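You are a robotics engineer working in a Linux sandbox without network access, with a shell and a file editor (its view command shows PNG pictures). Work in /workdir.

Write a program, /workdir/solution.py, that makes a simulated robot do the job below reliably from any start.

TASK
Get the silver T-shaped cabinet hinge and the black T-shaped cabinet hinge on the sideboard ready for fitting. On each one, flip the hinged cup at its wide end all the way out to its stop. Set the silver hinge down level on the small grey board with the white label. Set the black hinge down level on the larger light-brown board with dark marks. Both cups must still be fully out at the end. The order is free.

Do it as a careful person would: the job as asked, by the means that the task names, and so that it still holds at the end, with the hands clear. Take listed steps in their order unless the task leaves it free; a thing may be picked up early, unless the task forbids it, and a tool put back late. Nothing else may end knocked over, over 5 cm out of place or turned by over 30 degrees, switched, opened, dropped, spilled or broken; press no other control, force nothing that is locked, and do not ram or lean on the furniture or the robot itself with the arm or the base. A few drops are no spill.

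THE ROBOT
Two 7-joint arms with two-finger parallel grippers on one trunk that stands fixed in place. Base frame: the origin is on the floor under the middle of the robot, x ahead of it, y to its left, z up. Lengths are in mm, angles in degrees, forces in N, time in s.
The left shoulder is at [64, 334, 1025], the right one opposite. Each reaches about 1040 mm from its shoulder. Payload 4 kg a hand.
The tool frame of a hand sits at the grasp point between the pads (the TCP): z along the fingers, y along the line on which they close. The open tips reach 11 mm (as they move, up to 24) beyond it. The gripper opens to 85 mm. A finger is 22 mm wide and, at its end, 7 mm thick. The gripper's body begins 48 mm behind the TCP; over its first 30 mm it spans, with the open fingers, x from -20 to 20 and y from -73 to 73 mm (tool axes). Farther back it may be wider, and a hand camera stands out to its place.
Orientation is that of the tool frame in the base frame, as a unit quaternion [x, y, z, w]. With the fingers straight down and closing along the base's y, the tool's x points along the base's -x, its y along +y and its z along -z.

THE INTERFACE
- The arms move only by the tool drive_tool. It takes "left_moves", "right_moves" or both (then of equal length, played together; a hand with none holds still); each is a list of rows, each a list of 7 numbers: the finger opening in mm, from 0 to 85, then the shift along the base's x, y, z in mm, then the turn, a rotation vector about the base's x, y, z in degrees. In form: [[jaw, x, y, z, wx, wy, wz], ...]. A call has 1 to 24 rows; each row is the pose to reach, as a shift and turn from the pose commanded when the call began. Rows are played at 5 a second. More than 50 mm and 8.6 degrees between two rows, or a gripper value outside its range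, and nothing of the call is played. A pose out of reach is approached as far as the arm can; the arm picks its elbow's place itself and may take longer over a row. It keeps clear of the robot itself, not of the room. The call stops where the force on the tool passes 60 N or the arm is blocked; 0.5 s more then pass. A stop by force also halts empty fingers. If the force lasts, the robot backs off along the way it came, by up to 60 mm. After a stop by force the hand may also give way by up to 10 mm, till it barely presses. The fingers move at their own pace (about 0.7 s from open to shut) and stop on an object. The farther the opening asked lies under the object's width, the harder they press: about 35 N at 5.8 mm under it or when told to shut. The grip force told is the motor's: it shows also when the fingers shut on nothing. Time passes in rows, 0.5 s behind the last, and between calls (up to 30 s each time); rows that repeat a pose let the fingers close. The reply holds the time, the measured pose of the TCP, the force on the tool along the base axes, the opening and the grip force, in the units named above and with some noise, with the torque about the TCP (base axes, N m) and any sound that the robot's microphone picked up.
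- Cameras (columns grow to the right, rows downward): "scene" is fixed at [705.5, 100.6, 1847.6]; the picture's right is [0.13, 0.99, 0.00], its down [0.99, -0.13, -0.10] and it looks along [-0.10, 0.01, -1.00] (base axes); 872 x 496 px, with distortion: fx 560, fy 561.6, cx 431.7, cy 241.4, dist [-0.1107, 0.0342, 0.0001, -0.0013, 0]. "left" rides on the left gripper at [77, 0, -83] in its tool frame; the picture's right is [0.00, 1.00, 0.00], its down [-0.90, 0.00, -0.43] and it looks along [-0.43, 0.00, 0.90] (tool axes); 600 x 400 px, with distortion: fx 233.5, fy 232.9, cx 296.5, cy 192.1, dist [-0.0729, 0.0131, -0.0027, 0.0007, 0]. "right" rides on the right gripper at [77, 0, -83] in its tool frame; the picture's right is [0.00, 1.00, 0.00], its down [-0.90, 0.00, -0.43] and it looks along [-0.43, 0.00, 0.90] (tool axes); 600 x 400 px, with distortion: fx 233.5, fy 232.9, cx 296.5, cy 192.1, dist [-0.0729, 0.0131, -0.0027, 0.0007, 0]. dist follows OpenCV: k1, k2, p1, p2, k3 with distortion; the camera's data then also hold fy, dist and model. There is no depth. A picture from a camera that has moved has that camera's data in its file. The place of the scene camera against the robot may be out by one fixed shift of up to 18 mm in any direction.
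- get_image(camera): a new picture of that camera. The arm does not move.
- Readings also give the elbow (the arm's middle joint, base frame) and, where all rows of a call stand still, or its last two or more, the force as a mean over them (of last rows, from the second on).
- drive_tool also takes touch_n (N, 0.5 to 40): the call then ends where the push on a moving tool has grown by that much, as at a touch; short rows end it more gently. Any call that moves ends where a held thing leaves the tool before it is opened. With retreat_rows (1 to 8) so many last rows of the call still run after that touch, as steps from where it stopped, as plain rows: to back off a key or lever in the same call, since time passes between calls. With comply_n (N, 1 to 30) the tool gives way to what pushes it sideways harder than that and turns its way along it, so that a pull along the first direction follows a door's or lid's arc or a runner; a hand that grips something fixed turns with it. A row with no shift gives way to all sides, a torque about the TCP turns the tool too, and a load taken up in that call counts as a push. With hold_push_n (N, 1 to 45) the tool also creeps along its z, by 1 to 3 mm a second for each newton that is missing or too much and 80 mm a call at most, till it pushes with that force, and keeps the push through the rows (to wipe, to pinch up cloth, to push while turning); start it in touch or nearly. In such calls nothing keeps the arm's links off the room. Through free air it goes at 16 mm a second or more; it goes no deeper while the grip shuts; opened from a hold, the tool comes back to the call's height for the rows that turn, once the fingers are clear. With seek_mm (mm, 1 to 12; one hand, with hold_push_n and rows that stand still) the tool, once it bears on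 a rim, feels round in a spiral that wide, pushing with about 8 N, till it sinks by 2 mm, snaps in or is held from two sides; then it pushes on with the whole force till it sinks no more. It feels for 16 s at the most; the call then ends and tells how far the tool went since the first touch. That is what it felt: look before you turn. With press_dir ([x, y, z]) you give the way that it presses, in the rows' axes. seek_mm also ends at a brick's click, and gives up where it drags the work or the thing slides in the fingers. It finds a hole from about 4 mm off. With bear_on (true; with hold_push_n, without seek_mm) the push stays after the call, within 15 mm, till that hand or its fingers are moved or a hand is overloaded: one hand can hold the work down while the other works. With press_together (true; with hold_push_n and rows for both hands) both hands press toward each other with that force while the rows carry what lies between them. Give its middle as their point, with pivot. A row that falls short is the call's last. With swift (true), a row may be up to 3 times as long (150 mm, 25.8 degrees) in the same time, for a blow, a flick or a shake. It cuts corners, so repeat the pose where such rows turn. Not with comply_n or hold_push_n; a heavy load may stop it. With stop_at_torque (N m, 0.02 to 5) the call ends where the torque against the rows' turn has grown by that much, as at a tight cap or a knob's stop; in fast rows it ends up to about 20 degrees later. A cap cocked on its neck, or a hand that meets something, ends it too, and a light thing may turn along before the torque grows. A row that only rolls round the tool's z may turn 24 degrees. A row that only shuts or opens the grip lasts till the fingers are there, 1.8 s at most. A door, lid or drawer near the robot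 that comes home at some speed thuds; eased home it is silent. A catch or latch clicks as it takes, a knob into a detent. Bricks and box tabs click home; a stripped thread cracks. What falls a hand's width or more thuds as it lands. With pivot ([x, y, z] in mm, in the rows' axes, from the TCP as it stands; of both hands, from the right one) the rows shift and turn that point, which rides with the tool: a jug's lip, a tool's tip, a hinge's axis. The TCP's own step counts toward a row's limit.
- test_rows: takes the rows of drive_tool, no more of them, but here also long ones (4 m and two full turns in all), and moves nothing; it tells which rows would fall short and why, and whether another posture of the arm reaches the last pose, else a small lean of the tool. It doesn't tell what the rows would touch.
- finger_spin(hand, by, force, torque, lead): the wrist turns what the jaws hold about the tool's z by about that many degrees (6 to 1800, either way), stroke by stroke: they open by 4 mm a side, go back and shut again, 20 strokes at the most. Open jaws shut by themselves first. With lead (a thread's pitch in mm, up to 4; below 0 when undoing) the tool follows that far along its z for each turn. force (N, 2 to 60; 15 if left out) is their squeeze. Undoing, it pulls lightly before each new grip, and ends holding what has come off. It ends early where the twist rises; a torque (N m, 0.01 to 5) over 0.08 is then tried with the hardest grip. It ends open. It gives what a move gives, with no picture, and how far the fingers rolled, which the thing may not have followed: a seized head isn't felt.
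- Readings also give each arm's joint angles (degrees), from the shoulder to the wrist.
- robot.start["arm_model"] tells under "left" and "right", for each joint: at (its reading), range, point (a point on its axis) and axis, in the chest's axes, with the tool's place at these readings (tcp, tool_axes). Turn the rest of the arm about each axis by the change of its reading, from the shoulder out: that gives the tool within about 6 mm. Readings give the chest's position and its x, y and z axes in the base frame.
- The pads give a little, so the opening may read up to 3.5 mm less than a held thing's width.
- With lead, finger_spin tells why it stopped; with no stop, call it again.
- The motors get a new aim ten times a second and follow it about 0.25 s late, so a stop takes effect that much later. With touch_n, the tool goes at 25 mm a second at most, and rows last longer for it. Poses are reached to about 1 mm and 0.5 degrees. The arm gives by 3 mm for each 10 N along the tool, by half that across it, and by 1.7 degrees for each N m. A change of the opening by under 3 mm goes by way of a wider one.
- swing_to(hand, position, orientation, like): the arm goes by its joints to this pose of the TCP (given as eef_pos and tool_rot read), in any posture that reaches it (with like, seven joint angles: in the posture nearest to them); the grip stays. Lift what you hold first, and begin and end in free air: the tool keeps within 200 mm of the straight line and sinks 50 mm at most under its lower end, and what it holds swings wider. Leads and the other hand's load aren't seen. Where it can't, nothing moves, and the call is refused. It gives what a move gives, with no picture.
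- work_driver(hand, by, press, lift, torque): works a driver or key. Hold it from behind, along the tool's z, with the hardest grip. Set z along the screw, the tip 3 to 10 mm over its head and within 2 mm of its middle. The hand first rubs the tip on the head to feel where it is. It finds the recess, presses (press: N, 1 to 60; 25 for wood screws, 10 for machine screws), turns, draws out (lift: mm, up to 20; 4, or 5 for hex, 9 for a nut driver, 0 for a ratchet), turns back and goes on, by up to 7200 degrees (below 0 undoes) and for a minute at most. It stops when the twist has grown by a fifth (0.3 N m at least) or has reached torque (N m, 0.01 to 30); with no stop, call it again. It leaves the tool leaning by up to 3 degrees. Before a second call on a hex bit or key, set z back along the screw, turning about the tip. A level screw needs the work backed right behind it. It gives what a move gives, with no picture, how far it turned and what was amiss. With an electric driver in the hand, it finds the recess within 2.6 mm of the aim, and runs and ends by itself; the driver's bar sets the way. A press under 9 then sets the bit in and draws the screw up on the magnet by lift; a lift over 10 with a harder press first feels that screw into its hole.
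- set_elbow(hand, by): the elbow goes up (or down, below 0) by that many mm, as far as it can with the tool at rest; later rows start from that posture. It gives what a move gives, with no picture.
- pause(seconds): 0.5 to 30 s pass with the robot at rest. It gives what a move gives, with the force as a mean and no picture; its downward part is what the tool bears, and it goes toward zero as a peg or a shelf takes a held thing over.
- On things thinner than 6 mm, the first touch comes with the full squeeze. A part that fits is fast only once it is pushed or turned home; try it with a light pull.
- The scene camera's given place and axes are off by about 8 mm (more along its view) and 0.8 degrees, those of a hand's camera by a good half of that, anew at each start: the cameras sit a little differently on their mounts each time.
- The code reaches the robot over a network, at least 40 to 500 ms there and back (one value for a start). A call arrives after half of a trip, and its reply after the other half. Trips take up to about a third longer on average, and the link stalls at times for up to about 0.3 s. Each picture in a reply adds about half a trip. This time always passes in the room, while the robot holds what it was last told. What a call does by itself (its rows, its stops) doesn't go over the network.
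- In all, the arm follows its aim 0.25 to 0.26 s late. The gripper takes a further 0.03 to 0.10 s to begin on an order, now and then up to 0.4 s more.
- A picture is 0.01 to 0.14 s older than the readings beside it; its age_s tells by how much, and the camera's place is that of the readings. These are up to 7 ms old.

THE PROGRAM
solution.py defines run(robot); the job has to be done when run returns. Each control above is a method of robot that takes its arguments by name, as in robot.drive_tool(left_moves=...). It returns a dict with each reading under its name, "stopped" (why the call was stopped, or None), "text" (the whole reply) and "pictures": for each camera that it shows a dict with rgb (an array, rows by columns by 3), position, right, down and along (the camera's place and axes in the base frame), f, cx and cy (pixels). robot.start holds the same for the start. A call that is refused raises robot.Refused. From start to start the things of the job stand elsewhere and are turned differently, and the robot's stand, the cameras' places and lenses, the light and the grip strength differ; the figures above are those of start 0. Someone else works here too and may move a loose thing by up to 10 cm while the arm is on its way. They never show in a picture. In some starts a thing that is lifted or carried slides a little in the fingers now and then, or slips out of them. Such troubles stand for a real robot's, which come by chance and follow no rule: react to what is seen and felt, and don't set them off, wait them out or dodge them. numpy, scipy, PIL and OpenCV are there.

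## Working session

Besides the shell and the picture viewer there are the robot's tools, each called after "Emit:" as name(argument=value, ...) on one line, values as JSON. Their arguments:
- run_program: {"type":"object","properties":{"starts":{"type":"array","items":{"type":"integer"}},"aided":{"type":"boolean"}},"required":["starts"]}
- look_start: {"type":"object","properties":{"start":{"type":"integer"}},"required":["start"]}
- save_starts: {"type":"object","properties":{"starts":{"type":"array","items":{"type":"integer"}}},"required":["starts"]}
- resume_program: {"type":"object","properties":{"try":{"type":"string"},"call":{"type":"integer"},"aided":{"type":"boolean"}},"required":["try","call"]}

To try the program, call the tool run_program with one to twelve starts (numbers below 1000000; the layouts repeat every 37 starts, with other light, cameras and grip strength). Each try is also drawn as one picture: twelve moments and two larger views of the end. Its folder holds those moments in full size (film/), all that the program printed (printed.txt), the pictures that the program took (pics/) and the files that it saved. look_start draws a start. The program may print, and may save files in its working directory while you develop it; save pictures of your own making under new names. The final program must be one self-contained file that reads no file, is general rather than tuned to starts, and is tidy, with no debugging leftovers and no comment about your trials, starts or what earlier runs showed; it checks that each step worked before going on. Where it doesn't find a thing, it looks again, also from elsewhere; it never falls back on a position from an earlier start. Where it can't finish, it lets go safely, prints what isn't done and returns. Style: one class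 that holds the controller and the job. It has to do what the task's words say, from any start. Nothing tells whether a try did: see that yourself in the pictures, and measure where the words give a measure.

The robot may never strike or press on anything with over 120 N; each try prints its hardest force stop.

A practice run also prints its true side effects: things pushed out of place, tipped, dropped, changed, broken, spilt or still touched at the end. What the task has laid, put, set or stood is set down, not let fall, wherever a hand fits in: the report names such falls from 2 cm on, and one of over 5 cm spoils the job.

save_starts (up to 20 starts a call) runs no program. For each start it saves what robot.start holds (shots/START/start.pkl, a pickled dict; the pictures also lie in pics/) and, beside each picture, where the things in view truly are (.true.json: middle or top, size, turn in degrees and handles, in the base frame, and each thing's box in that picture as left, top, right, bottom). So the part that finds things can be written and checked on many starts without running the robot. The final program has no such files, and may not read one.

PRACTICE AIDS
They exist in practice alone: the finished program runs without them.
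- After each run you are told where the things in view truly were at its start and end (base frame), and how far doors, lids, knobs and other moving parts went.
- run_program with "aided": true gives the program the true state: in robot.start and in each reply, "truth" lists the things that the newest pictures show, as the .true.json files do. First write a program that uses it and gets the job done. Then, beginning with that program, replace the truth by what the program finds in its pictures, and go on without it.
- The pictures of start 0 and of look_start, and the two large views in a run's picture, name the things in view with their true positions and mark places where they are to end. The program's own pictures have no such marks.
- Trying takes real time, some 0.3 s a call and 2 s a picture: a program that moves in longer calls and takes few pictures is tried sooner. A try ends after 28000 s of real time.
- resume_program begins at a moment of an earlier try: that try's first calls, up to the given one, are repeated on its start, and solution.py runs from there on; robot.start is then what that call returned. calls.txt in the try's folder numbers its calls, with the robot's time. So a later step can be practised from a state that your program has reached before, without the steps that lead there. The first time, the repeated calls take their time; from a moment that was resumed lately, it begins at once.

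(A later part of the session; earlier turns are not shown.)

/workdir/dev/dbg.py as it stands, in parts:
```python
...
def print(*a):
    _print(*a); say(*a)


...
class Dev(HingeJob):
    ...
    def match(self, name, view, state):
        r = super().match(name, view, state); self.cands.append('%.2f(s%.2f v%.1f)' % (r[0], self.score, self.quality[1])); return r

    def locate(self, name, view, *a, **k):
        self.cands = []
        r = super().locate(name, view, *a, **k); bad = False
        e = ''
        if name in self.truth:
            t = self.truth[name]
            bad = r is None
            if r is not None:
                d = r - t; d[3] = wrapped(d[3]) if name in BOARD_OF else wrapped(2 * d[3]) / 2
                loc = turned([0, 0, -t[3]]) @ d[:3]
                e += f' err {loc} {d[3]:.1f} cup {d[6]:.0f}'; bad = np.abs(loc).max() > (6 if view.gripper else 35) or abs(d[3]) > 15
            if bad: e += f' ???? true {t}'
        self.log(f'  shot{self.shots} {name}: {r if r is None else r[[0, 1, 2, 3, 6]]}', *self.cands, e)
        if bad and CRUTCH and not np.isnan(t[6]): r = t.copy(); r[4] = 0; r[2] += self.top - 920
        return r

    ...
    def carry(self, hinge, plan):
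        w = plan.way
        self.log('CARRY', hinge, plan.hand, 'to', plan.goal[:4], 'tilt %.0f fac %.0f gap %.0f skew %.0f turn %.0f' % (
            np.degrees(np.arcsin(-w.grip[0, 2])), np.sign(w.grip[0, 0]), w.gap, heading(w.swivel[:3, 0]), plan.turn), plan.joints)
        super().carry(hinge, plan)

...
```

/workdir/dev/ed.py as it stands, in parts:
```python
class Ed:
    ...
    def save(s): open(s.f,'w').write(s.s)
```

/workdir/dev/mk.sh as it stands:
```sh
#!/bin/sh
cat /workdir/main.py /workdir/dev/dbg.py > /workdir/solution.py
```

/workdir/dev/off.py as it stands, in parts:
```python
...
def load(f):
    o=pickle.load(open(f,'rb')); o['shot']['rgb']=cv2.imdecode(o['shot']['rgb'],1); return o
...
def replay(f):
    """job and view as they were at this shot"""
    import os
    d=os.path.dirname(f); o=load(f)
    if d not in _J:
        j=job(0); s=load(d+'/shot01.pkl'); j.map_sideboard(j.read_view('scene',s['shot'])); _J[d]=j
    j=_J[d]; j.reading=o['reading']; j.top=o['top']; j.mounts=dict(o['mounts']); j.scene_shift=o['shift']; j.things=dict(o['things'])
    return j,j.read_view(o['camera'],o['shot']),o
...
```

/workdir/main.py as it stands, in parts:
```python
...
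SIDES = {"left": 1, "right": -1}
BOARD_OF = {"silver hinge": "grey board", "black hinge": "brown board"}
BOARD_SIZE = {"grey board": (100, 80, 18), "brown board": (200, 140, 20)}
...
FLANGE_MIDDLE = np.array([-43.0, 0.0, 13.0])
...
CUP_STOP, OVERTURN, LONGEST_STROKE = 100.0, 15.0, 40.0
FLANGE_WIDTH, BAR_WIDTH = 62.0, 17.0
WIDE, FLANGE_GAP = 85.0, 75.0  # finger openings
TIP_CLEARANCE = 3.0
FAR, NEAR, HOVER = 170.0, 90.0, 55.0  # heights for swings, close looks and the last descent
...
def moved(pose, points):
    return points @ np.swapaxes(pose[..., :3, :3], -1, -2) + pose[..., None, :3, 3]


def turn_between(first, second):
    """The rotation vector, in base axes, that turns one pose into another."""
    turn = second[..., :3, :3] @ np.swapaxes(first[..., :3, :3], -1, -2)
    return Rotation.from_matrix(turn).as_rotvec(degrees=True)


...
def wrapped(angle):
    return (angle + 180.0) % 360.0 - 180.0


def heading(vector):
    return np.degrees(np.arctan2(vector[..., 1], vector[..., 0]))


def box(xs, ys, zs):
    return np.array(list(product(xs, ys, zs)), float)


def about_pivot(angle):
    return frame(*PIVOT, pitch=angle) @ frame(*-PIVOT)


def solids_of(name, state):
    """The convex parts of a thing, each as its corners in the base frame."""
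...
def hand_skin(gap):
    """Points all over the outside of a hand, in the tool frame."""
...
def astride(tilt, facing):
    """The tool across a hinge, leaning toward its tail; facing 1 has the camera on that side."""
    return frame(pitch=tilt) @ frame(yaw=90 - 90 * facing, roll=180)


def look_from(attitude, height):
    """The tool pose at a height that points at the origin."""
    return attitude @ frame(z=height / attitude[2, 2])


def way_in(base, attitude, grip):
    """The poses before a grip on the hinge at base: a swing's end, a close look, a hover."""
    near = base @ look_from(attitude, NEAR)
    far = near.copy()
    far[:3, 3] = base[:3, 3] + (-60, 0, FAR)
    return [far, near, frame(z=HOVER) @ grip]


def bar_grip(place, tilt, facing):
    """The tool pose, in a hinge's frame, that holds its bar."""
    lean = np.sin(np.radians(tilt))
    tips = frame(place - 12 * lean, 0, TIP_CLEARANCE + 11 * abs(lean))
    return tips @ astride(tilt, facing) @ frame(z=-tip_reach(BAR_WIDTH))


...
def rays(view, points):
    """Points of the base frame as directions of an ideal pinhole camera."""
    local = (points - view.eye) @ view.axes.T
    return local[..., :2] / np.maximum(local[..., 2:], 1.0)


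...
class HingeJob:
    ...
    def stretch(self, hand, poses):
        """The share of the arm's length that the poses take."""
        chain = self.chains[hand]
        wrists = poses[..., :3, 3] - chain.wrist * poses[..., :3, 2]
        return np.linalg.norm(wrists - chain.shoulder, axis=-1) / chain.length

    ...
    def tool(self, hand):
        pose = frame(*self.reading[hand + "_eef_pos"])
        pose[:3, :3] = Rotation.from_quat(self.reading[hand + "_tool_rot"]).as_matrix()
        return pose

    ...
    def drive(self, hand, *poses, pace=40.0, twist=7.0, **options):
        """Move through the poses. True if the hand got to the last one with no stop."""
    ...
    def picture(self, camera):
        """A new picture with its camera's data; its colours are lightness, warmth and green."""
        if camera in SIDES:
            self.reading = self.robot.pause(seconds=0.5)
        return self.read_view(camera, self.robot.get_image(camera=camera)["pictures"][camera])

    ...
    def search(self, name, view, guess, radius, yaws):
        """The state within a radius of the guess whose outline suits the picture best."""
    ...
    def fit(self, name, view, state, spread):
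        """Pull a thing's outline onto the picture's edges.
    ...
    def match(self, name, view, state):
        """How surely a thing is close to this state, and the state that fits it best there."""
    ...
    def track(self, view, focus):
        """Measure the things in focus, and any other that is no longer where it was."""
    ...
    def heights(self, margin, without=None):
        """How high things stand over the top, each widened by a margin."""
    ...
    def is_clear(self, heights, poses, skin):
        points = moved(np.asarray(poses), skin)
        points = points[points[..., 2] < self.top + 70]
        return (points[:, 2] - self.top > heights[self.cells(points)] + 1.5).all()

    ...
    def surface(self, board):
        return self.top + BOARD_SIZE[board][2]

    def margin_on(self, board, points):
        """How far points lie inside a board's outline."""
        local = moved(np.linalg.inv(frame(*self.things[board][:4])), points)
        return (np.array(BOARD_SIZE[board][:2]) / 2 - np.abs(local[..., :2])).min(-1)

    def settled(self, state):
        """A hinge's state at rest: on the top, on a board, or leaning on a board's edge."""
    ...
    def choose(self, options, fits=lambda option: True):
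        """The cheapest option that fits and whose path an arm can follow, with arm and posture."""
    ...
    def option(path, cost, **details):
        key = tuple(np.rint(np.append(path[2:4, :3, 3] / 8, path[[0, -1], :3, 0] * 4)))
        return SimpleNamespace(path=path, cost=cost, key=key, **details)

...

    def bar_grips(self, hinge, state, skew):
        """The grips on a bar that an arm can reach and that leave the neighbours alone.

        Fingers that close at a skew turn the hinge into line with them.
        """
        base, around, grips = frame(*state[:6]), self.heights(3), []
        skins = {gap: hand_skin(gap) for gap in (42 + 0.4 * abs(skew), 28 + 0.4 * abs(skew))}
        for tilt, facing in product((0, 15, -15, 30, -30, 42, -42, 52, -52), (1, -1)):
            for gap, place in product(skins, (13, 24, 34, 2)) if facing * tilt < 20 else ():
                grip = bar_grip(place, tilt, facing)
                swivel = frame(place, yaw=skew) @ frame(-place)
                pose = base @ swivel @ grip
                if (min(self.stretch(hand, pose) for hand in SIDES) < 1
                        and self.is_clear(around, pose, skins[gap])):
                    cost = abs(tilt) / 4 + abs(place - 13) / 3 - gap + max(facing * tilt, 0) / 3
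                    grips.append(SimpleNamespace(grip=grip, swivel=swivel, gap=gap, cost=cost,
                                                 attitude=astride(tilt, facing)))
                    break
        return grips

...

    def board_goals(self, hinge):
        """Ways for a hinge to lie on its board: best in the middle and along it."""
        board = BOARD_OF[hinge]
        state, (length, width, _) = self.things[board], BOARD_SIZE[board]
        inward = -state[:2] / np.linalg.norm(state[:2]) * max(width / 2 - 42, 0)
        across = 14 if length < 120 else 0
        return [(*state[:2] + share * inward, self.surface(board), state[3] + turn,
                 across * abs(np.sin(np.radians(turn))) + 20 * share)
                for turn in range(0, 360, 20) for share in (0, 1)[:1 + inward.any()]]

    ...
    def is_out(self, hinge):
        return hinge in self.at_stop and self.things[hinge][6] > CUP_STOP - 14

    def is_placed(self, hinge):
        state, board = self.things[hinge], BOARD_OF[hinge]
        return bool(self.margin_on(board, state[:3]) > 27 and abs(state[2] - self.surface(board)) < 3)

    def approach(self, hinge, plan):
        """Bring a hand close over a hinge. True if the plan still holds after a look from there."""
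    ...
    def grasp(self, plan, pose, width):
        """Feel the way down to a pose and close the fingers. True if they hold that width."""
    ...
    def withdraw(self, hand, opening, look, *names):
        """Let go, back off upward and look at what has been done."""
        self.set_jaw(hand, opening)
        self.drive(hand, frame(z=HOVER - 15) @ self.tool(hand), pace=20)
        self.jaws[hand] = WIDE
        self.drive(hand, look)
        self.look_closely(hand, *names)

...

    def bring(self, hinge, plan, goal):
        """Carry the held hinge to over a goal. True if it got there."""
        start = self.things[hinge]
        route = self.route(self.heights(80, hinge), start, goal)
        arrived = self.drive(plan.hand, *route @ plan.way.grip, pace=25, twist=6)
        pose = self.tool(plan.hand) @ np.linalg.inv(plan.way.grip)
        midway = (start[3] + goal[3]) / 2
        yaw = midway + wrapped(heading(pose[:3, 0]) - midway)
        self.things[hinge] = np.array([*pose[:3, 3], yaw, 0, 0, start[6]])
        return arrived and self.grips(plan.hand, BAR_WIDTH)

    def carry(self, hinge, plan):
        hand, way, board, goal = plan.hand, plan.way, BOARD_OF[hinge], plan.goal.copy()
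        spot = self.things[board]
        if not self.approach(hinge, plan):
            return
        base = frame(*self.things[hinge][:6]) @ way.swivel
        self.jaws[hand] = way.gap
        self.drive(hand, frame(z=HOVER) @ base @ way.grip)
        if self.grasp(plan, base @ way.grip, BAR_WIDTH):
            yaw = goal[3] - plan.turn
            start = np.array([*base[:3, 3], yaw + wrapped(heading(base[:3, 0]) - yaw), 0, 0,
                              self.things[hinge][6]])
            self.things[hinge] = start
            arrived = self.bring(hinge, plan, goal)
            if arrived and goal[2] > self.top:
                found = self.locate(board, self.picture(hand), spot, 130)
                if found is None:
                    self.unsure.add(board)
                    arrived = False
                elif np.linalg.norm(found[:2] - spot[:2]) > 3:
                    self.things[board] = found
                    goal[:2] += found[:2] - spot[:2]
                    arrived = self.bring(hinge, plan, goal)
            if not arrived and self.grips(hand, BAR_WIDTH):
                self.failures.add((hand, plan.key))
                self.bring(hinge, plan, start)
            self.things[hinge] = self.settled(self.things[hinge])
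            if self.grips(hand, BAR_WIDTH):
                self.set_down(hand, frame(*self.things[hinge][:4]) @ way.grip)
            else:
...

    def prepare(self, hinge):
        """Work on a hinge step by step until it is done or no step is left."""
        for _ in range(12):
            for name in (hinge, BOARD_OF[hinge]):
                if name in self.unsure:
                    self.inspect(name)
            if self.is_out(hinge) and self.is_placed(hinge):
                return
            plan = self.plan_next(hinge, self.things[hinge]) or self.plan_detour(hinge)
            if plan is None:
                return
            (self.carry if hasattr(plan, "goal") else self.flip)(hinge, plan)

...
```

```bash
cd /workdir && python3 - <<'EOF'
from dev.ed import Ed
e=Ed()
e.cut('    def locate(self, name, view, guess, radius):','    def track(self, view, focus):','''    def candidates(self, name, view, guess, radius):
        """The likeliest states of a thing within a radius of the guess."""
        nudges = np.array([-4, 0, 4])
        if name in BOARD_SIZE:
            rough = self.search(name, view, guess, radius, range(0, 180, 9))[1]
            score, state = self.search(name, view, rough, 15, rough[3] + nudges)
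            return [state] if score > 0.2 else []
        areas, found = [(*guess[:2], self.top, radius)], []
        for board in self.things.keys() & BOARD_SIZE:
            reach = BOARD_SIZE[board][0] / 2
            if (np.abs(self.things[board] - guess)[:2] < reach + radius).all():
                areas.append((*self.things[board][:2], self.surface(board), reach))
        for *place, reach in areas:
            level = np.array([*place, 0, 0, 0, guess[6]])
            rough = self.search(name, view, level, reach, range(0, 360, 9))[1]
            for cup in (0, 35, 70, CUP_STOP):
                state = self.settled(np.append(rough[:6], cup))
                found.append(self.search(name, view, state, 15, state[3] + nudges))
        found.sort(key=lambda entry: -entry[0])
        return [np.append(place, state[3:]) for score, state in found[:3] if score > 0.2
                for place in moved(frame(*state[:6]), box((0, -7, 7), (0,), (0,)))]

    def locate(self, name, view, guess, radius):
        """The state of a thing within a radius of the guess; None if the picture lacks it."""
        sureness, best = self.match(name, view, guess)
        sureness += 0.1  # things mostly are where they were left
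        for state in self.candidates(name, view, guess, radius) if sureness < 0.95 else ():
            sureness, best = max((sureness, best), self.match(name, view, state), key=first)
        return best if sureness > 0.72 else None

''')
e.rep('''        state, on_edge, visible = self.fit(name, view, state, (9, 9, 0, 9, 0, 0, 15 * (name in BOARD_OF)))
        if name in BOARD_OF:
''','''        if name in BOARD_SIZE:
            state, on_edge, visible = self.fit(name, view, state, (9, 9, 0, 9, 0, 0, 0))
        else:
            state, on_edge, visible = self.fit(name, view, self.settled(state), (9, 9, 0, 9, 0, 0, 15))
''')
e.rep('found.sort(key=lambda entry: -entry[0])','found.sort(key=first, reverse=True)')
e.s=e.s.replace('key=lambda entry: entry[0]','key=first')
e.rep('''def frame(x=0.0''','''def first(entry):
    return entry[0]


def frame(x=0.0''')
e.rep('unit, first, places, directions','unit, start_at, places, directions')
e.rep('order = first + hull_order','order = start_at + hull_order')
e.rep('        first += len(solid)','        start_at += len(solid)')
e.rep('''        for first in range(0, len(steps), 22):
            chunk = steps[first:first + 22]''','''        for index in range(0, len(steps), 22):
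            chunk = steps[index:index + 22]''')
e.rep('''        first = self.bare is None
        if first:
''','''        if self.bare is None:
''')
e.rep('''def turn_between(first, second):''','''def turn_between(one, other):''')
e.rep('''second[..., :3, :3] @ np.swapaxes(first[..., :3, :3], -1, -2)''','''other[..., :3, :3] @ np.swapaxes(one[..., :3, :3], -1, -2)''')
e.save()
EOF
grep -n 'first' main.py | cut -c1-140; export OMP_NUM_THREADS=1 OPENBLAS_NUM_THREADS=1; time python3 -m dev.ev lwn sb 'runs/008_start0/shot[0-2]*.pkl' 'runs/009*/shot*.pkl'
```

```text
25:USUAL_TOP = 920.0  # first guess at the height of a sideboard, measured before anything is touched
54:def first(entry):
454:        """Bring the plan's hand to the first pose of its path, the other hand out of the way."""
605:            best = max(best, (scores[peak], state), key=first)
683:        found.sort(key=first, reverse=True)
692:            sureness, best = max((sureness, best), self.match(name, view, state), key=first)
806:        for _, i, hand, joints in sorted(ranked, key=first):/workdir/main.py:784: RuntimeWarning: divide by zero encountered in scalar divide
  slope = height / (edge - foot)
/workdir/main.py:199: RuntimeWarning: invalid value encountered in divide
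  return local[..., :2] / np.maximum(local[..., 2:], 1.0)
multiprocessing.pool.RemoteTraceback: 
"""
Traceback (most recent call last):
  File "/workdir/dev/ev.py", line 30, in cases
    a=rng.uniform(0,6.3); g=t+np.r_[np.array([np.cos(a),np.sin(a)])*rng.uniform(10,100),0,rng.uniform(-70,70),0,0,0]; r=j.locate(n,v,g,130); rec['w']=(j.sureness,err(r))
                                                                                                                        ~~~~~~~~^^^^^^^^^^^
  File "/workdir/dev/ev.py", line 46, in locate
    self.sureness=0; return _lo(self,*a,**k)
                            ~~~^^^^^^^^^^^^^
  File "/workdir/main.py", line 689, in locate
    sureness, best = self.match(name, view, guess)
                     ~~~~~~~~~~^^^^^^^^^^^^^^^^^^^
  File "/workdir/dev/ev.py", line 43, in match
    r=_l(self,*a,**k); self.sureness=max(self.sureness,r[0]); return r
  File "/workdir/main.py", line 654, in match
    state, on_edge, visible = self.fit(name, view, self.settled(state), (9, 9, 0, 9, 0, 0, 15))
                              ~~~~~~~~^^^^^^^^^^^^^^^^^^^^^^^^^^^^^^^^^^^^^^^^^^^^^^^^^^^^^^^^^
  File "/workdir/main.py", line 620, in fit
    weights, directions = outline(view, solids, 3.0)
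                          ~~~~~~~^^^^^^^^^^^^^^^^^^^
  File "/workdir/main.py", line 252, in outline
    index = np.interp(np.arange(step / 2, way[-1], step), way, np.arange(len(way)))
                      ~~~~~~~~~^^^^^^^^^^^^^^^^^^^^^^^^^
ValueError: arange: cannot compute length
"""

The above exception was the direct cause of the following exception:

Traceback (most recent call last):
  File "/workdir/dev/ev.py", line 49, in <module>
    with mp.Pool(2) as p: R=sum(p.map(cases,fs,chunksize=4),[])
                                ~~~~~^^^^^^^^^^^^^^^^^^^^^^
ValueError: arange: cannot compute length

real	5m21.760s
user	10m22.000s
sys	0m2.057s
```

```bash
cd /workdir && python3 - <<'EOF'
import json
for t in json.load(open('shots/1/pics/000_scene.true.json'))['things'][:3]: print({k:v for k,v in t.items() if k!='box'})
from dev.ed import Ed
e=Ed()
e.rep('from scipy.optimize import least_squares','from scipy.optimize import least_squares, linprog')
e.cut('    def settled(self, state):','    # Planning','''    def settled(self, state):
        """A hinge's state at rest: with its weight as low as the top and the boards allow."""
        points = underside(state[6])
        floor, below = np.zeros(len(points)), moved(frame(*state[:4]), points)
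        for board in self.things.keys() & BOARD_SIZE:
            floor[self.margin_on(board, below) > 2.5] = BOARD_SIZE[board][2]
        plane = np.c_[points[:, :2], np.ones(len(points))]
        *slopes, lift = linprog((WEIGHT_AT, 0, 1), -plane, points[:, 2] - floor, bounds=(None, None)).x
        pitch, roll = np.degrees(np.arctan(slopes)) * (-1, 1)
        return np.array([*state[:2], self.top + lift, state[3], pitch, roll, state[6]])

''')
e.rep('''def tip_reach(gap):''','''def underside(cup):
    """The points by which a hinge can rest on something, in its own frame."""
    flange = box((-55, -31), np.linspace(-31, 31, 17), (11.5,))
    return np.vstack([box(np.linspace(-20, 46, 34), (-8, 0, 8), (0,)),
                      moved(about_pivot(cup), np.vstack([flange, CUP_WALL]))])


def tip_reach(gap):''')
e.rep('''        around = np.radians(np.arange(0, 360, 22.5))
        cup = np.array([(-40 + 17 * np.cos(a), 17 * np.sin(a), z)
                        for a in around for z in (1, 11.3)])
''','')
e.rep('moved(swing, cup), moved','moved(swing, CUP_WALL), moved')
e.rep('''CUP_STOP, OVERTURN''','''CUP_WALL = np.array([(-40 + 17 * np.cos(angle), 17 * np.sin(angle), z)
                     for angle in np.radians(np.arange(0, 360, 22.5)) for z in (1, 11.3)])
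WEIGHT_AT = -7.0  # along the hinge
CUP_STOP, OVERTURN''')
e.cut('''        if name in BOARD_SIZE:
            state, on_edge, visible = self.fit(name, view, state, (9, 9, 0, 9, 0, 0, 0))''','''            bar = moved(frame(*state[:6]), box(np.linspace(-15''','''        if name in BOARD_SIZE:
            state, on_edge, visible = self.fit(name, view, state, (9, 9, 0, 9, 0, 0, 0))
        else:
            state = self.fit(name, view, self.settled(state), (9, 9, 0, 9, 0, 0, 15))[0]
            midway = 15 < state[6] < CUP_STOP
            if not midway:
                state[6] = CUP_STOP * (state[6] > 15)
            spread = (9, 9, 0, 9, 0, 0, 15 * midway)
            state, on_edge, visible = self.fit(name, view, self.settled(state), spread)
''')
e.rep('if rest < 0 or state[4]:','if rest < 0 or np.abs(state[4:6]).max() > 1:')
e.cut('def flange_strokes(cup, tilt, facing):','def rays(','''def flange_grip(cup, depth, tilt, facing):
    """The tool pose, in a hinge's frame, that holds the ends of its flange."""
    middle, lean = moved(about_pivot(cup), FLANGE_MIDDLE)[0], np.radians(tilt)
    depth = min(depth, (middle[2] - TIP_CLEARANCE - 11 * abs(np.sin(lean))) / np.cos(lean))
    return frame(*middle) @ astride(tilt, facing) @ frame(z=depth - tip_reach(FLANGE_WIDTH))


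def flange_strokes(cup, tilt, facing):
    """Rows of tool poses, in a hinge's frame, that turn its cup on until the pads slip."""
    cup = min(cup, CUP_STOP - 10)
    count = int(np.ceil((CUP_STOP + OVERTURN - cup) / LONGEST_STROKE))
    sweep, share = (CUP_STOP + OVERTURN - cup) / count, np.linspace(0, 1, 9)
    stroke = frame(z=2 * share) @ about_pivot(sweep * share)
    return np.array([stroke @ flange_grip(cup + sweep * n, 12, tilt, facing) for n in range(count)])


''')
e.save()
EOF
cat > dev/t13.py <<'EOF'
from dev.off import *
j,v,o=replay('runs/009_start2/shot08.pkl'); j.clutter[:]=0
rng=np.random.default_rng(0); j.things={'grey board':np.array([500,0,920.3,0,0,0,0.]),'brown board':np.array([500,400,920.3,0,0,0,0.])}
from collections import Counter
for cup in (100,0):
  C=Counter(); n=0
  while n<150:
    b=['grey board','brown board'][n%2]; p=j.things[b][:2]+rng.uniform(-170,170,2)
    m=j.margin_on(b,np.r_[p,0])[0]
    if not -60<m<27: continue
    n+=1; st=j.settled(np.array([*p,0,rng.uniform(-180,180),0,0,cup])); j.things['silver hinge']=st
    base=frame(*st[:6]); around=j.heights(3,'silver hinge'); own=j.heights(3)
    def any_bar(skew):
        return any(j.is_clear(own,base@frame(pl,yaw=skew)@frame(-pl)@bar_grip(pl,t,1),hand_skin(28+0.4*abs(skew))) for pl in (13,24,34,2) for t in (0,-15,15,-30,30))
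    bar=any_bar(0); sk=any(any_bar(s) for s in (15,-15,30,-30))
    fl=any(j.is_clear(around,base@flange_grip(cup,d,t,1),hand_skin(72)) for t in (0,-15,15) for d in (10,3))
    tilt=np.hypot(*st[4:6]); C[('lean' if tilt>1 else 'flat','bar' if bar else 'skew' if sk and not fl else 'fl' if fl and not sk else 'both' if fl else 'none')]+=1
    C['tilt%d'%(tilt//10*10)]+=1
  print(cup,sorted(C.items(),key=str))
EOF
time python3 -m dev.t13
```

```text
{'name': 'cup hinge cup', 'centre': [487.0, 149.0, 927.0], 'moves': 'turns', 'axis': [0.72, -0.69, 0.0], 'pivot': [481.0, 143.0, 934.0], 'now': -0.0, 'shut_open': [0.0, 100.0]}
{'name': 'cup hinge', 'centre': [451.0, 111.0, 927.0], 'size': [66.0, 17.0, 15.0], 'yaw': -134.0, 'tilt': 0, 'foot_top_z': [920.0, 935.0]}
{'name': 'board coupon', 'centre': [601.0, -165.0, 929.0], 'size': [100.0, 80.0, 18.0], 'yaw': -5.0, 'tilt': 0, 'foot_top_z': [920.0, 938.0]}
100 [('tilt0', 99), ('tilt10', 15), ('tilt20', 18), ('tilt30', 14), ('tilt40', 4), (('flat', 'bar'), 61), (('flat', 'both'), 21), (('flat', 'fl'), 8), (('lean', 'bar'), 8), (('lean', 'both'), 17), (('lean', 'fl'), 35)]
0 [('tilt0', 87), ('tilt10', 44), ('tilt20', 10), ('tilt30', 7), ('tilt40', 2), (('flat', 'bar'), 47), (('flat', 'both'), 20), (('flat', 'fl'), 3), (('flat', 'none'), 3), (('flat', 'skew'), 7), (('lean', 'bar'), 6), (('lean', 'both'), 20), (('lean', 'fl'), 34), (('lean', 'none'), 10)]
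real	0m17.987s
user	0m17.539s
sys	0m0.333s
```

```bash
cd /workdir && cat > dev/t13.py <<'EOF'
from dev.off import *
j,v,o=replay('runs/009_start2/shot08.pkl'); j.clutter[:]=0
rng=np.random.default_rng(0); j.things={'grey board':np.array([500,0,920.3,0,0,0,0.]),'brown board':np.array([500,400,920.3,0,0,0,0.])}
from collections import Counter
for cup in (0,):
  C=Counter(); n=0
  while n<400:
    b=['grey board','brown board'][n%2]; p=j.things[b][:2]+rng.uniform(-170,170,2)
    m=j.margin_on(b,np.r_[p,0])[0]
    if not -60<m<27: continue
    n+=1; st=j.settled(np.array([*p,0,rng.uniform(-180,180),0,0,cup])); j.things['silver hinge']=st
    base=frame(*st[:6]); around=j.heights(3,'silver hinge'); own=j.heights(3)
    def any_bar(skew,up=0,H=own,pls=(13,24,34,2)):
        return any(j.is_clear(H,base@frame(pl,yaw=skew)@frame(-pl,0,up)@bar_grip(pl,t,1),hand_skin(28+0.4*abs(skew))) for pl in pls for t in (0,-15,15,-30,30))
    if any_bar(0): k='bar'
    elif any_bar(0,0,around): k='bar(no self)'
    elif any(j.is_clear(around,base@flange_grip(cup,d,t,1),hand_skin(72)) for t in (0,-15,15) for d in (10,5)): k='fl'
    elif any_bar(0,5,around): k='up'
    elif any_bar(0,5,around,(42,-6)): k='up ends'
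    elif any(any_bar(s,5,around) for s in (15,-15,30,-30)): k='skew'
    else: k='none'; print(b,m.round(),st[3:6].round())
    C[('lean' if np.hypot(*st[4:6])>1 else 'flat',k)]+=1
  print(cup,sorted(C.items(),key=str))
EOF
time python3 -m dev.t13
```

```text
brown board -18.0 [71.  0. -0.]
brown board -22.0 [179.   1.  12.]
0 [(('flat', 'bar'), 150), (('flat', 'bar(no self)'), 56), (('flat', 'fl'), 14), (('flat', 'none'), 1), (('flat', 'skew'), 1), (('flat', 'up'), 3), (('lean', 'bar'), 14), (('lean', 'bar(no self)'), 122), (('lean', 'fl'), 17), (('lean', 'none'), 1), (('lean', 'skew'), 1), (('lean', 'up'), 20)]
real	0m11.732s
user	0m11.609s
sys	0m0.336s
```

```bash
cd /workdir && python3 - <<'EOF'
from dev.ed import Ed
e=Ed()
e.cut('    def bar_grips(self, hinge, state, skew):','    def board_goals(self, hinge):','''    def grips_on(self, hinge, state):
        """For each lean of the hand, the best hold on a hinge that leaves its neighbours alone."""
        base, around, grips = frame(*state[:6]), self.heights(3, hinge), []
        cup = np.vstack(solids_of(hinge, np.append(np.zeros(6), state[6]))[2:])
        for tilt, facing in product((0, 15, -15, 30, -30, 42, -42, 52, -52), (1, -1)):
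            for grip, width, gap, cost in holds(state[6], tilt, facing) if facing * tilt < 20 else ():
                skin = moved(grip, hand_skin(gap))
                in_cup = ((skin > cup.min(0) - 4) & (skin < cup.max(0) + 4)).all(1).any()
                if (min(self.stretch(hand, base @ grip) for hand in SIDES) < 1 and not in_cup
                        and self.is_clear(around, base, skin)):
                    cost += abs(tilt) / 4 + max(facing * tilt, 0) / 3
                    grips.append(SimpleNamespace(grip=grip, width=width, gap=gap, cost=cost,
                                                 attitude=astride(tilt, facing)))
                    break
        return grips

    def plan_carry(self, hinge, state, goals):
        """A hold on a hinge and a way to one of the goals, each a place, a yaw and a cost."""
        base, apart, below = frame(*state[:6]), self.heights(6, hinge), self.heights(80, hinge)
        grips, options = self.grips_on(hinge, state), []
        for *place, yaw, goal_cost in goals if grips else ():
            short = wrapped(yaw - state[3])
            for turn in [short] + [short - 360 * np.sign(short)] * int(abs(short) > 120):
                goal = np.array([*place, state[3] + turn, 0, 0, state[6]])
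                route, end = self.route(below, state, goal), frame(*goal[:4])
                for way in grips:
                    pose = base @ way.grip
                    path = [*way_in(base, way.attitude, pose), pose, *route @ way.grip,
                            end @ way.grip, *way_in(end, way.attitude, end @ way.grip)[:0:-1]]
                    cost = way.cost + goal_cost + abs(turn) / 30
                    options.append(self.option(np.array(path), cost, way=way, goal=goal, turn=turn))
        return self.choose(options, lambda option: self.is_clear(
            apart, option.path[4:], hand_skin(option.way.gap)))

''')
e.rep('''def flange_strokes(cup, tilt, facing):''','''def holds(cup, tilt, facing):
    """Ways to hold a hinge, best first: tool pose in its frame, width, opening and cost."""
    for lift, gap, place in product((0, 5), (42, 28), (13, 24, 34, 2)):
        cost = 42 - gap + abs(place - 13) / 3 + 6 * lift
        yield frame(z=lift) @ bar_grip(place, tilt, facing), BAR_WIDTH, gap, cost
    for depth in (10, 4):
        yield flange_grip(cup, depth, tilt, facing), FLANGE_WIDTH, FLANGE_GAP, 45 - depth


def flange_strokes(cup, tilt, facing):''')
e.cut('    def bring(self, hinge, plan, goal):','    def prepare(self, hinge):','''    def bring(self, hinge, plan, goal):
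        """Carry the held hinge to over a goal. True if it got there."""
        start = self.things[hinge]
        route = self.route(self.heights(80, hinge), start, goal)
        arrived = self.drive(plan.hand, *route @ plan.way.grip, pace=25, twist=6)
        pose = self.tool(plan.hand) @ np.linalg.inv(plan.way.grip)
        midway = (start[3] + goal[3]) / 2
        yaw = midway + wrapped(heading(pose[:3, 0]) - midway)
        self.things[hinge] = np.array([*pose[:3, 3], yaw, 0, 0, start[6]])
        return arrived and self.grips(plan.hand, plan.way.width)

    def carry(self, hinge, plan):
        hand, way, board, goal = plan.hand, plan.way, BOARD_OF[hinge], plan.goal.copy()
        spot = self.things[board]
        if not self.approach(hinge, plan):
            return
        start = self.things[hinge]
        goal[3] = start[3] + plan.turn + wrapped(goal[3] - start[3] - plan.turn)
        grip = frame(*start[:6]) @ way.grip
        self.jaws[hand] = way.gap
        self.drive(hand, frame(z=HOVER) @ grip)
        if self.grasp(plan, grip, way.width):
            arrived = self.bring(hinge, plan, goal)
            if arrived and goal[2] > self.top:
                found = self.locate(board, self.picture(hand), spot, 130)
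                if found is None:
                    self.unsure.add(board)
                    arrived = False
                elif np.linalg.norm(found[:2] - spot[:2]) > 3:
                    self.things[board] = found
                    goal[:2] += found[:2] - spot[:2]
                    arrived = self.bring(hinge, plan, goal)
            if not arrived and self.grips(hand, way.width):
                self.failures.add((hand, plan.key))
                self.bring(hinge, plan, start)
            self.things[hinge] = self.settled(self.things[hinge])
            if self.grips(hand, way.width):
                self.set_down(hand, frame(*self.things[hinge][:6]) @ way.grip)
            else:
                self.drive(hand, frame(z=25) @ self.tool(hand))
        look = frame(*self.things[hinge][:4]) @ look_from(way.attitude, NEAR)
        self.withdraw(hand, way.gap, look, hinge, *[board] * self.is_placed(hinge))

    def set_down(self, hand, pose):
        """Lower a held hinge to the pose, and on until it bears on what is under it."""
        if self.drive(hand, frame(z=9) @ pose, pace=4, touch_n=8):
            self.drive(hand, frame(z=-7) @ pose, pace=1.2, touch_n=7)

''')
e.rep('self.things[hinge][6] > CUP_STOP - 14','self.things[hinge][6] > CUP_STOP - 10')
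e.rep('''        return bool(self.margin_on(board, state[:3]) > 27 and abs(state[2] - self.surface(board)) < 3)''','''        off_middle = np.linalg.norm((state - self.things[board])[:2])
        return bool(off_middle < 0.24 * BOARD_SIZE[board][1] and np.abs(state[4:6]).max() < 1
                    and abs(state[2] - self.surface(board)) < 3)''')
e.save()
s=open('dev/dbg.py').read()
s=s.replace("'tilt %.0f fac %.0f gap %.0f skew %.0f turn %.0f' % (","'tilt %.0f fac %.0f gap %.0f cost %.0f turn %.0f' % (").replace("heading(w.swivel[:3, 0])","w.cost")
s=s.replace("self.cands.append('%.2f(s%.2f v%.1f)' % (r[0], self.score, self.quality[1]))","self.cands.append((r[0], self.quality[1]))")
s=s.replace("*self.cands, e)","'%.2f v%.1f' % self.cands[0], 'wide %.2f v%.1f' % max(self.cands[1:]) if len(self.cands) > 1 else '', e)")
s=s.replace("r[[0, 1, 2, 3, 6]]}'","r[[0, 1, 2, 3, 6]] if np.abs(r[4:6]).max() < 1 else r}'")
s=s.replace("r = t.copy(); r[4] = 0; r[2] += self.top - 920","r = self.settled(t) if name in BOARD_OF else t + (0, 0, self.top - 920, 0, 0, 0, 0)")
s=s.replace("            if bad: e +=","            if t[4] > 1 and not bad: e += f' TILT {t[4]}'\n            if bad: e +=")
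open('dev/dbg.py','w').write(s)
EOF
cat dev/t8.py; sed -n '/def grasp/,/def flip/p' main.py
```

```text
from dev.off import *
import sys
def setup(i):
    j=job(i); T=truth(i)
    v=j.read_view('scene',j.robot.start['pictures']['scene']); j.map_sideboard(v)
    j.things={n:j.fit(n,v,j.search(n,v,T[n],40,[T[n][3]],[0])[1],(9,9,0,9,0,0,0))[0] for n in THINGS}
    known = np.zeros(MAP_SHAPE, np.uint8)
    for name, state in j.things.items(): j.stamp(known, np.vstack(solids_of(name, state)), 1)
    j.clutter[cv2.dilate(known, j.disc(16)) > 0] = 0
    j.clutter = cv2.morphologyEx(j.clutter, cv2.MORPH_OPEN, j.disc(4))
    j.scene_shift[:2]=np.median([T[n]-j.things[n] for n in THINGS],0)[:2]
    j.things=dict(T)
    return j
if __name__=='__main__':
  for i in [int(a) for a in sys.argv[1:]] or range(20):
    j=setup(i); print('start',i)
    for n in THINGS:
        t0=time.time(); p=j.plan_look(j.things[n][:3])
        if p is None: print('  look',n,'NONE')
    for h in BOARD_OF:
        for k in range(6):
            if j.is_out(h) and j.is_placed(h): break
            t0=time.time(); st=j.things[h]
            p=j.plan_next(h,st); kind='next'
            if p is None: p=j.plan_detour(h); kind='detour'
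            if p is None: print('  ',h,'NO PLAN',st); break
            if hasattr(p,'goal'):
                tilt=np.degrees(np.arcsin(-p.way.grip[0,2]))
                print('  ',h,kind,'carry',p.hand,st[[0,1,3]],'->',p.goal[:4],'gap',p.way.gap,'skew %.0f'%heading(p.way.swivel[:3,0]),'tilt %.0f'%tilt,'fac %.0f'%np.sign(p.way.grip[0,0]),'cost %.0f'%p.cost,p.joints.round(),'%.1fs'%(time.time()-t0)); j.things[h]=p.goal
            else:
                print('  ',h,kind,'flip',p.hand,st[[0,1,3]],p.tilt,p.facing,p.joints.round(),'%.1fs'%(time.time()-t0)); st[6]=100; j.at_stop.add(h)
    def grasp(self, plan, pose, width):
        """Feel the way down to a pose and close the fingers. True if they hold that width."""
        if self.drive(plan.hand, pose, pace=5, touch_n=5):
            self.set_jaw(plan.hand, 0)
            if self.grips(plan.hand, width):
                return True
        self.failures.add((plan.hand, plan.key))
        return False

    def withdraw(self, hand, opening, look, *names):
        """Let go, back off upward and look at what has been done."""
        self.set_jaw(hand, opening)
        self.drive(hand, frame(z=HOVER - 15) @ self.tool(hand), pace=20)
        self.jaws[hand] = WIDE
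        self.drive(hand, look)
        self.look_closely(hand, *names)

    def flip(self, hinge, plan):
```

```bash
cd /workdir && sed -i "s/,'skew %.0f'%heading(p.way.swivel\[:3,0\])//; s/\[T\[n\]\[3\]\],\[0\])/[T[n][3]])/" dev/t8.py && export OMP_NUM_THREADS=1 OPENBLAS_NUM_THREADS=1; (python3 -m dev.t8 0 1 2 3 4 5 6 7 8 9 > a.txt &  python3 -m dev.t8 10 11 12 13 14 15 16 17 18 19 > b.txt; wait); cat a.txt b.txt | grep -c . ; cat a.txt b.txt | grep -e NO -e Error -e 'gap [27]' | cut -c1-150; grep -c detour a.txt b.txt; timeout 500 python3 -m dev.ev lw sb 'runs/009_start2/shot*.pkl'; sh dev/mk.sh
```

```text
122
   silver hinge next carry left [554.3  272.68 -64.  ] -> [905.  93. 938. -21.] gap 75.0 tilt -52 fac 1 cost 54 [-41.  14. -17. 107. -53.  69. 112.] 0
a.txt:12
b.txt:10
bla board open l 2/2 sure [0.94 0.95 0.97] rms [0.5 0.6 0.2 2.6] cupmin -4 t 4.7
bla board open w 2/2 sure [0.94 0.95 0.97] rms [0.6 0.6 0.2 2.6] cupmin -4 t 4.7
bla table open l 2/2 sure [0.94 0.94 0.95] rms [0.6 0.3 0.3 2.3] cupmin -3 t 4.1
bla table open w 2/2 sure [0.94 0.94 0.96] rms [0.6 0.3 0.3 2.3] cupmin -3 t 4.1
bla table shut l 10/10 sure [0.93 0.94 0.99] rms [0.4 0.7 0.5 1.4] cupmin -3 t 5.1
bla table shut w 10/10 sure [0.94 0.95 0.99] rms [0.6 0.7 0.5 2.6] cupmin -7 t 5.1
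sil board open l 2/2 sure [0.85 0.86 0.88] rms [1.3 0.7 1.2 2.8] cupmin -4 t 7.1
sil board open w 2/2 sure [0.84 0.85 0.88] rms [0.2 0.7 1.1 0.2] cupmin -0 t 7.1
sil table open l 7/7 sure [0.74 0.81 0.89] rms [0.8 0.2 0.4 2.4] cupmin -5 t 5.3
sil table open w 7/7 sure [0.78 0.84 0.91] rms [0.5 0.2 0.5 1.4] cupmin -4 t 5.3
sil table shut l 2/2 sure [0.87 0.89 0.94] rms [0.7 0.1 0.2 0. ] cupmin 0 t 4.9
sil table shut w 2/2 sure [0.88 0.89 0.94] rms [0.7 0.1 0.2 0. ] cupmin 0 t 4.9
```

```bash
cd /workdir && cat a.txt b.txt | awk '/^start/{s=$2} /gap 75|tilt -?[45]2/{print s, $0}' | cut -c1-135
```

```text
1    black hinge next carry right [ 462.52 -146.24  -79.  ] -> [ 847. -190.  940. -152.] gap 42 tilt 42 fac -1 cost 13 [-14.  13. -13. 
3    silver hinge detour carry left [812.   232.24 -52.  ] -> [ 544.91  -68.41  920.   -121.21] gap 42 tilt -42 fac 1 cost 23 [-13.  38
3    black hinge next carry right [639.09  38.97 -86.  ] -> [ 912. -155.  940. -162.] gap 42 tilt 52 fac -1 cost 16 [  3.  38. -19.  69
5    black hinge next carry right [ 486.11 -165.98  -58.  ] -> [ 928. -223.  940. -180.] gap 42 tilt 42 fac -1 cost 15 [-32.  33. -52. 
7    black hinge detour carry left [782.13 131.51 -47.  ] -> [641.03 122.69 920.   -81.68] gap 42 tilt -42 fac 1 cost 32 [ -2.  32. -12
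7    black hinge next carry right [641.03 122.69 -81.68] -> [ 789. -118.  940. -124.] gap 42 tilt 52 fac -1 cost 14 [ 13.  44. -18.  57
8    black hinge next carry right [ 564.04  -49.75 -217.39] -> [ 882.   42.  940. -153.] gap 42 tilt 52 fac -1 cost 15 [  48.   30.  -2
12    silver hinge next carry left [558.11  68.02 -58.  ] -> [717. -83. 938. -58.] gap 42 tilt -42 fac 1 cost 14 [  4.   7. -12. 106. -
12    black hinge next carry right [ 548.    -72.46 -151.7 ] -> [ 888. -112.  940. -172.] gap 42 tilt 42 fac -1 cost 11 [-11.   2. -45.
13    black hinge next carry right [ 682.13 -111.05  -95.  ] -> [ 845.  -73.  940. -145.] gap 42 tilt 42 fac -1 cost 12 [-22.  42. -50.
18    silver hinge next carry left [554.3  272.68 -64.  ] -> [905.  93. 938. -21.] gap 75.0 tilt -52 fac 1 cost 54 [-41.  14. -17. 107.
18    black hinge detour carry left [758.13 -53.49 -47.  ] -> [ 612.19 -157.19  920.   -102.1 ] gap 42 tilt -52 fac 1 cost 35 [ 32.  31
18    black hinge next carry right [ 612.19 -157.19 -102.1 ] -> [ 940. -118.  940. -156.] gap 42 tilt 52 fac -1 cost 15 [-22.  24. -19.
19    black hinge next carry right [ 559.62  -69.56 -218.72] -> [ 837.   74.  940. -170.] gap 42 tilt 52 fac -1 cost 15 [  46.   29.  -
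```

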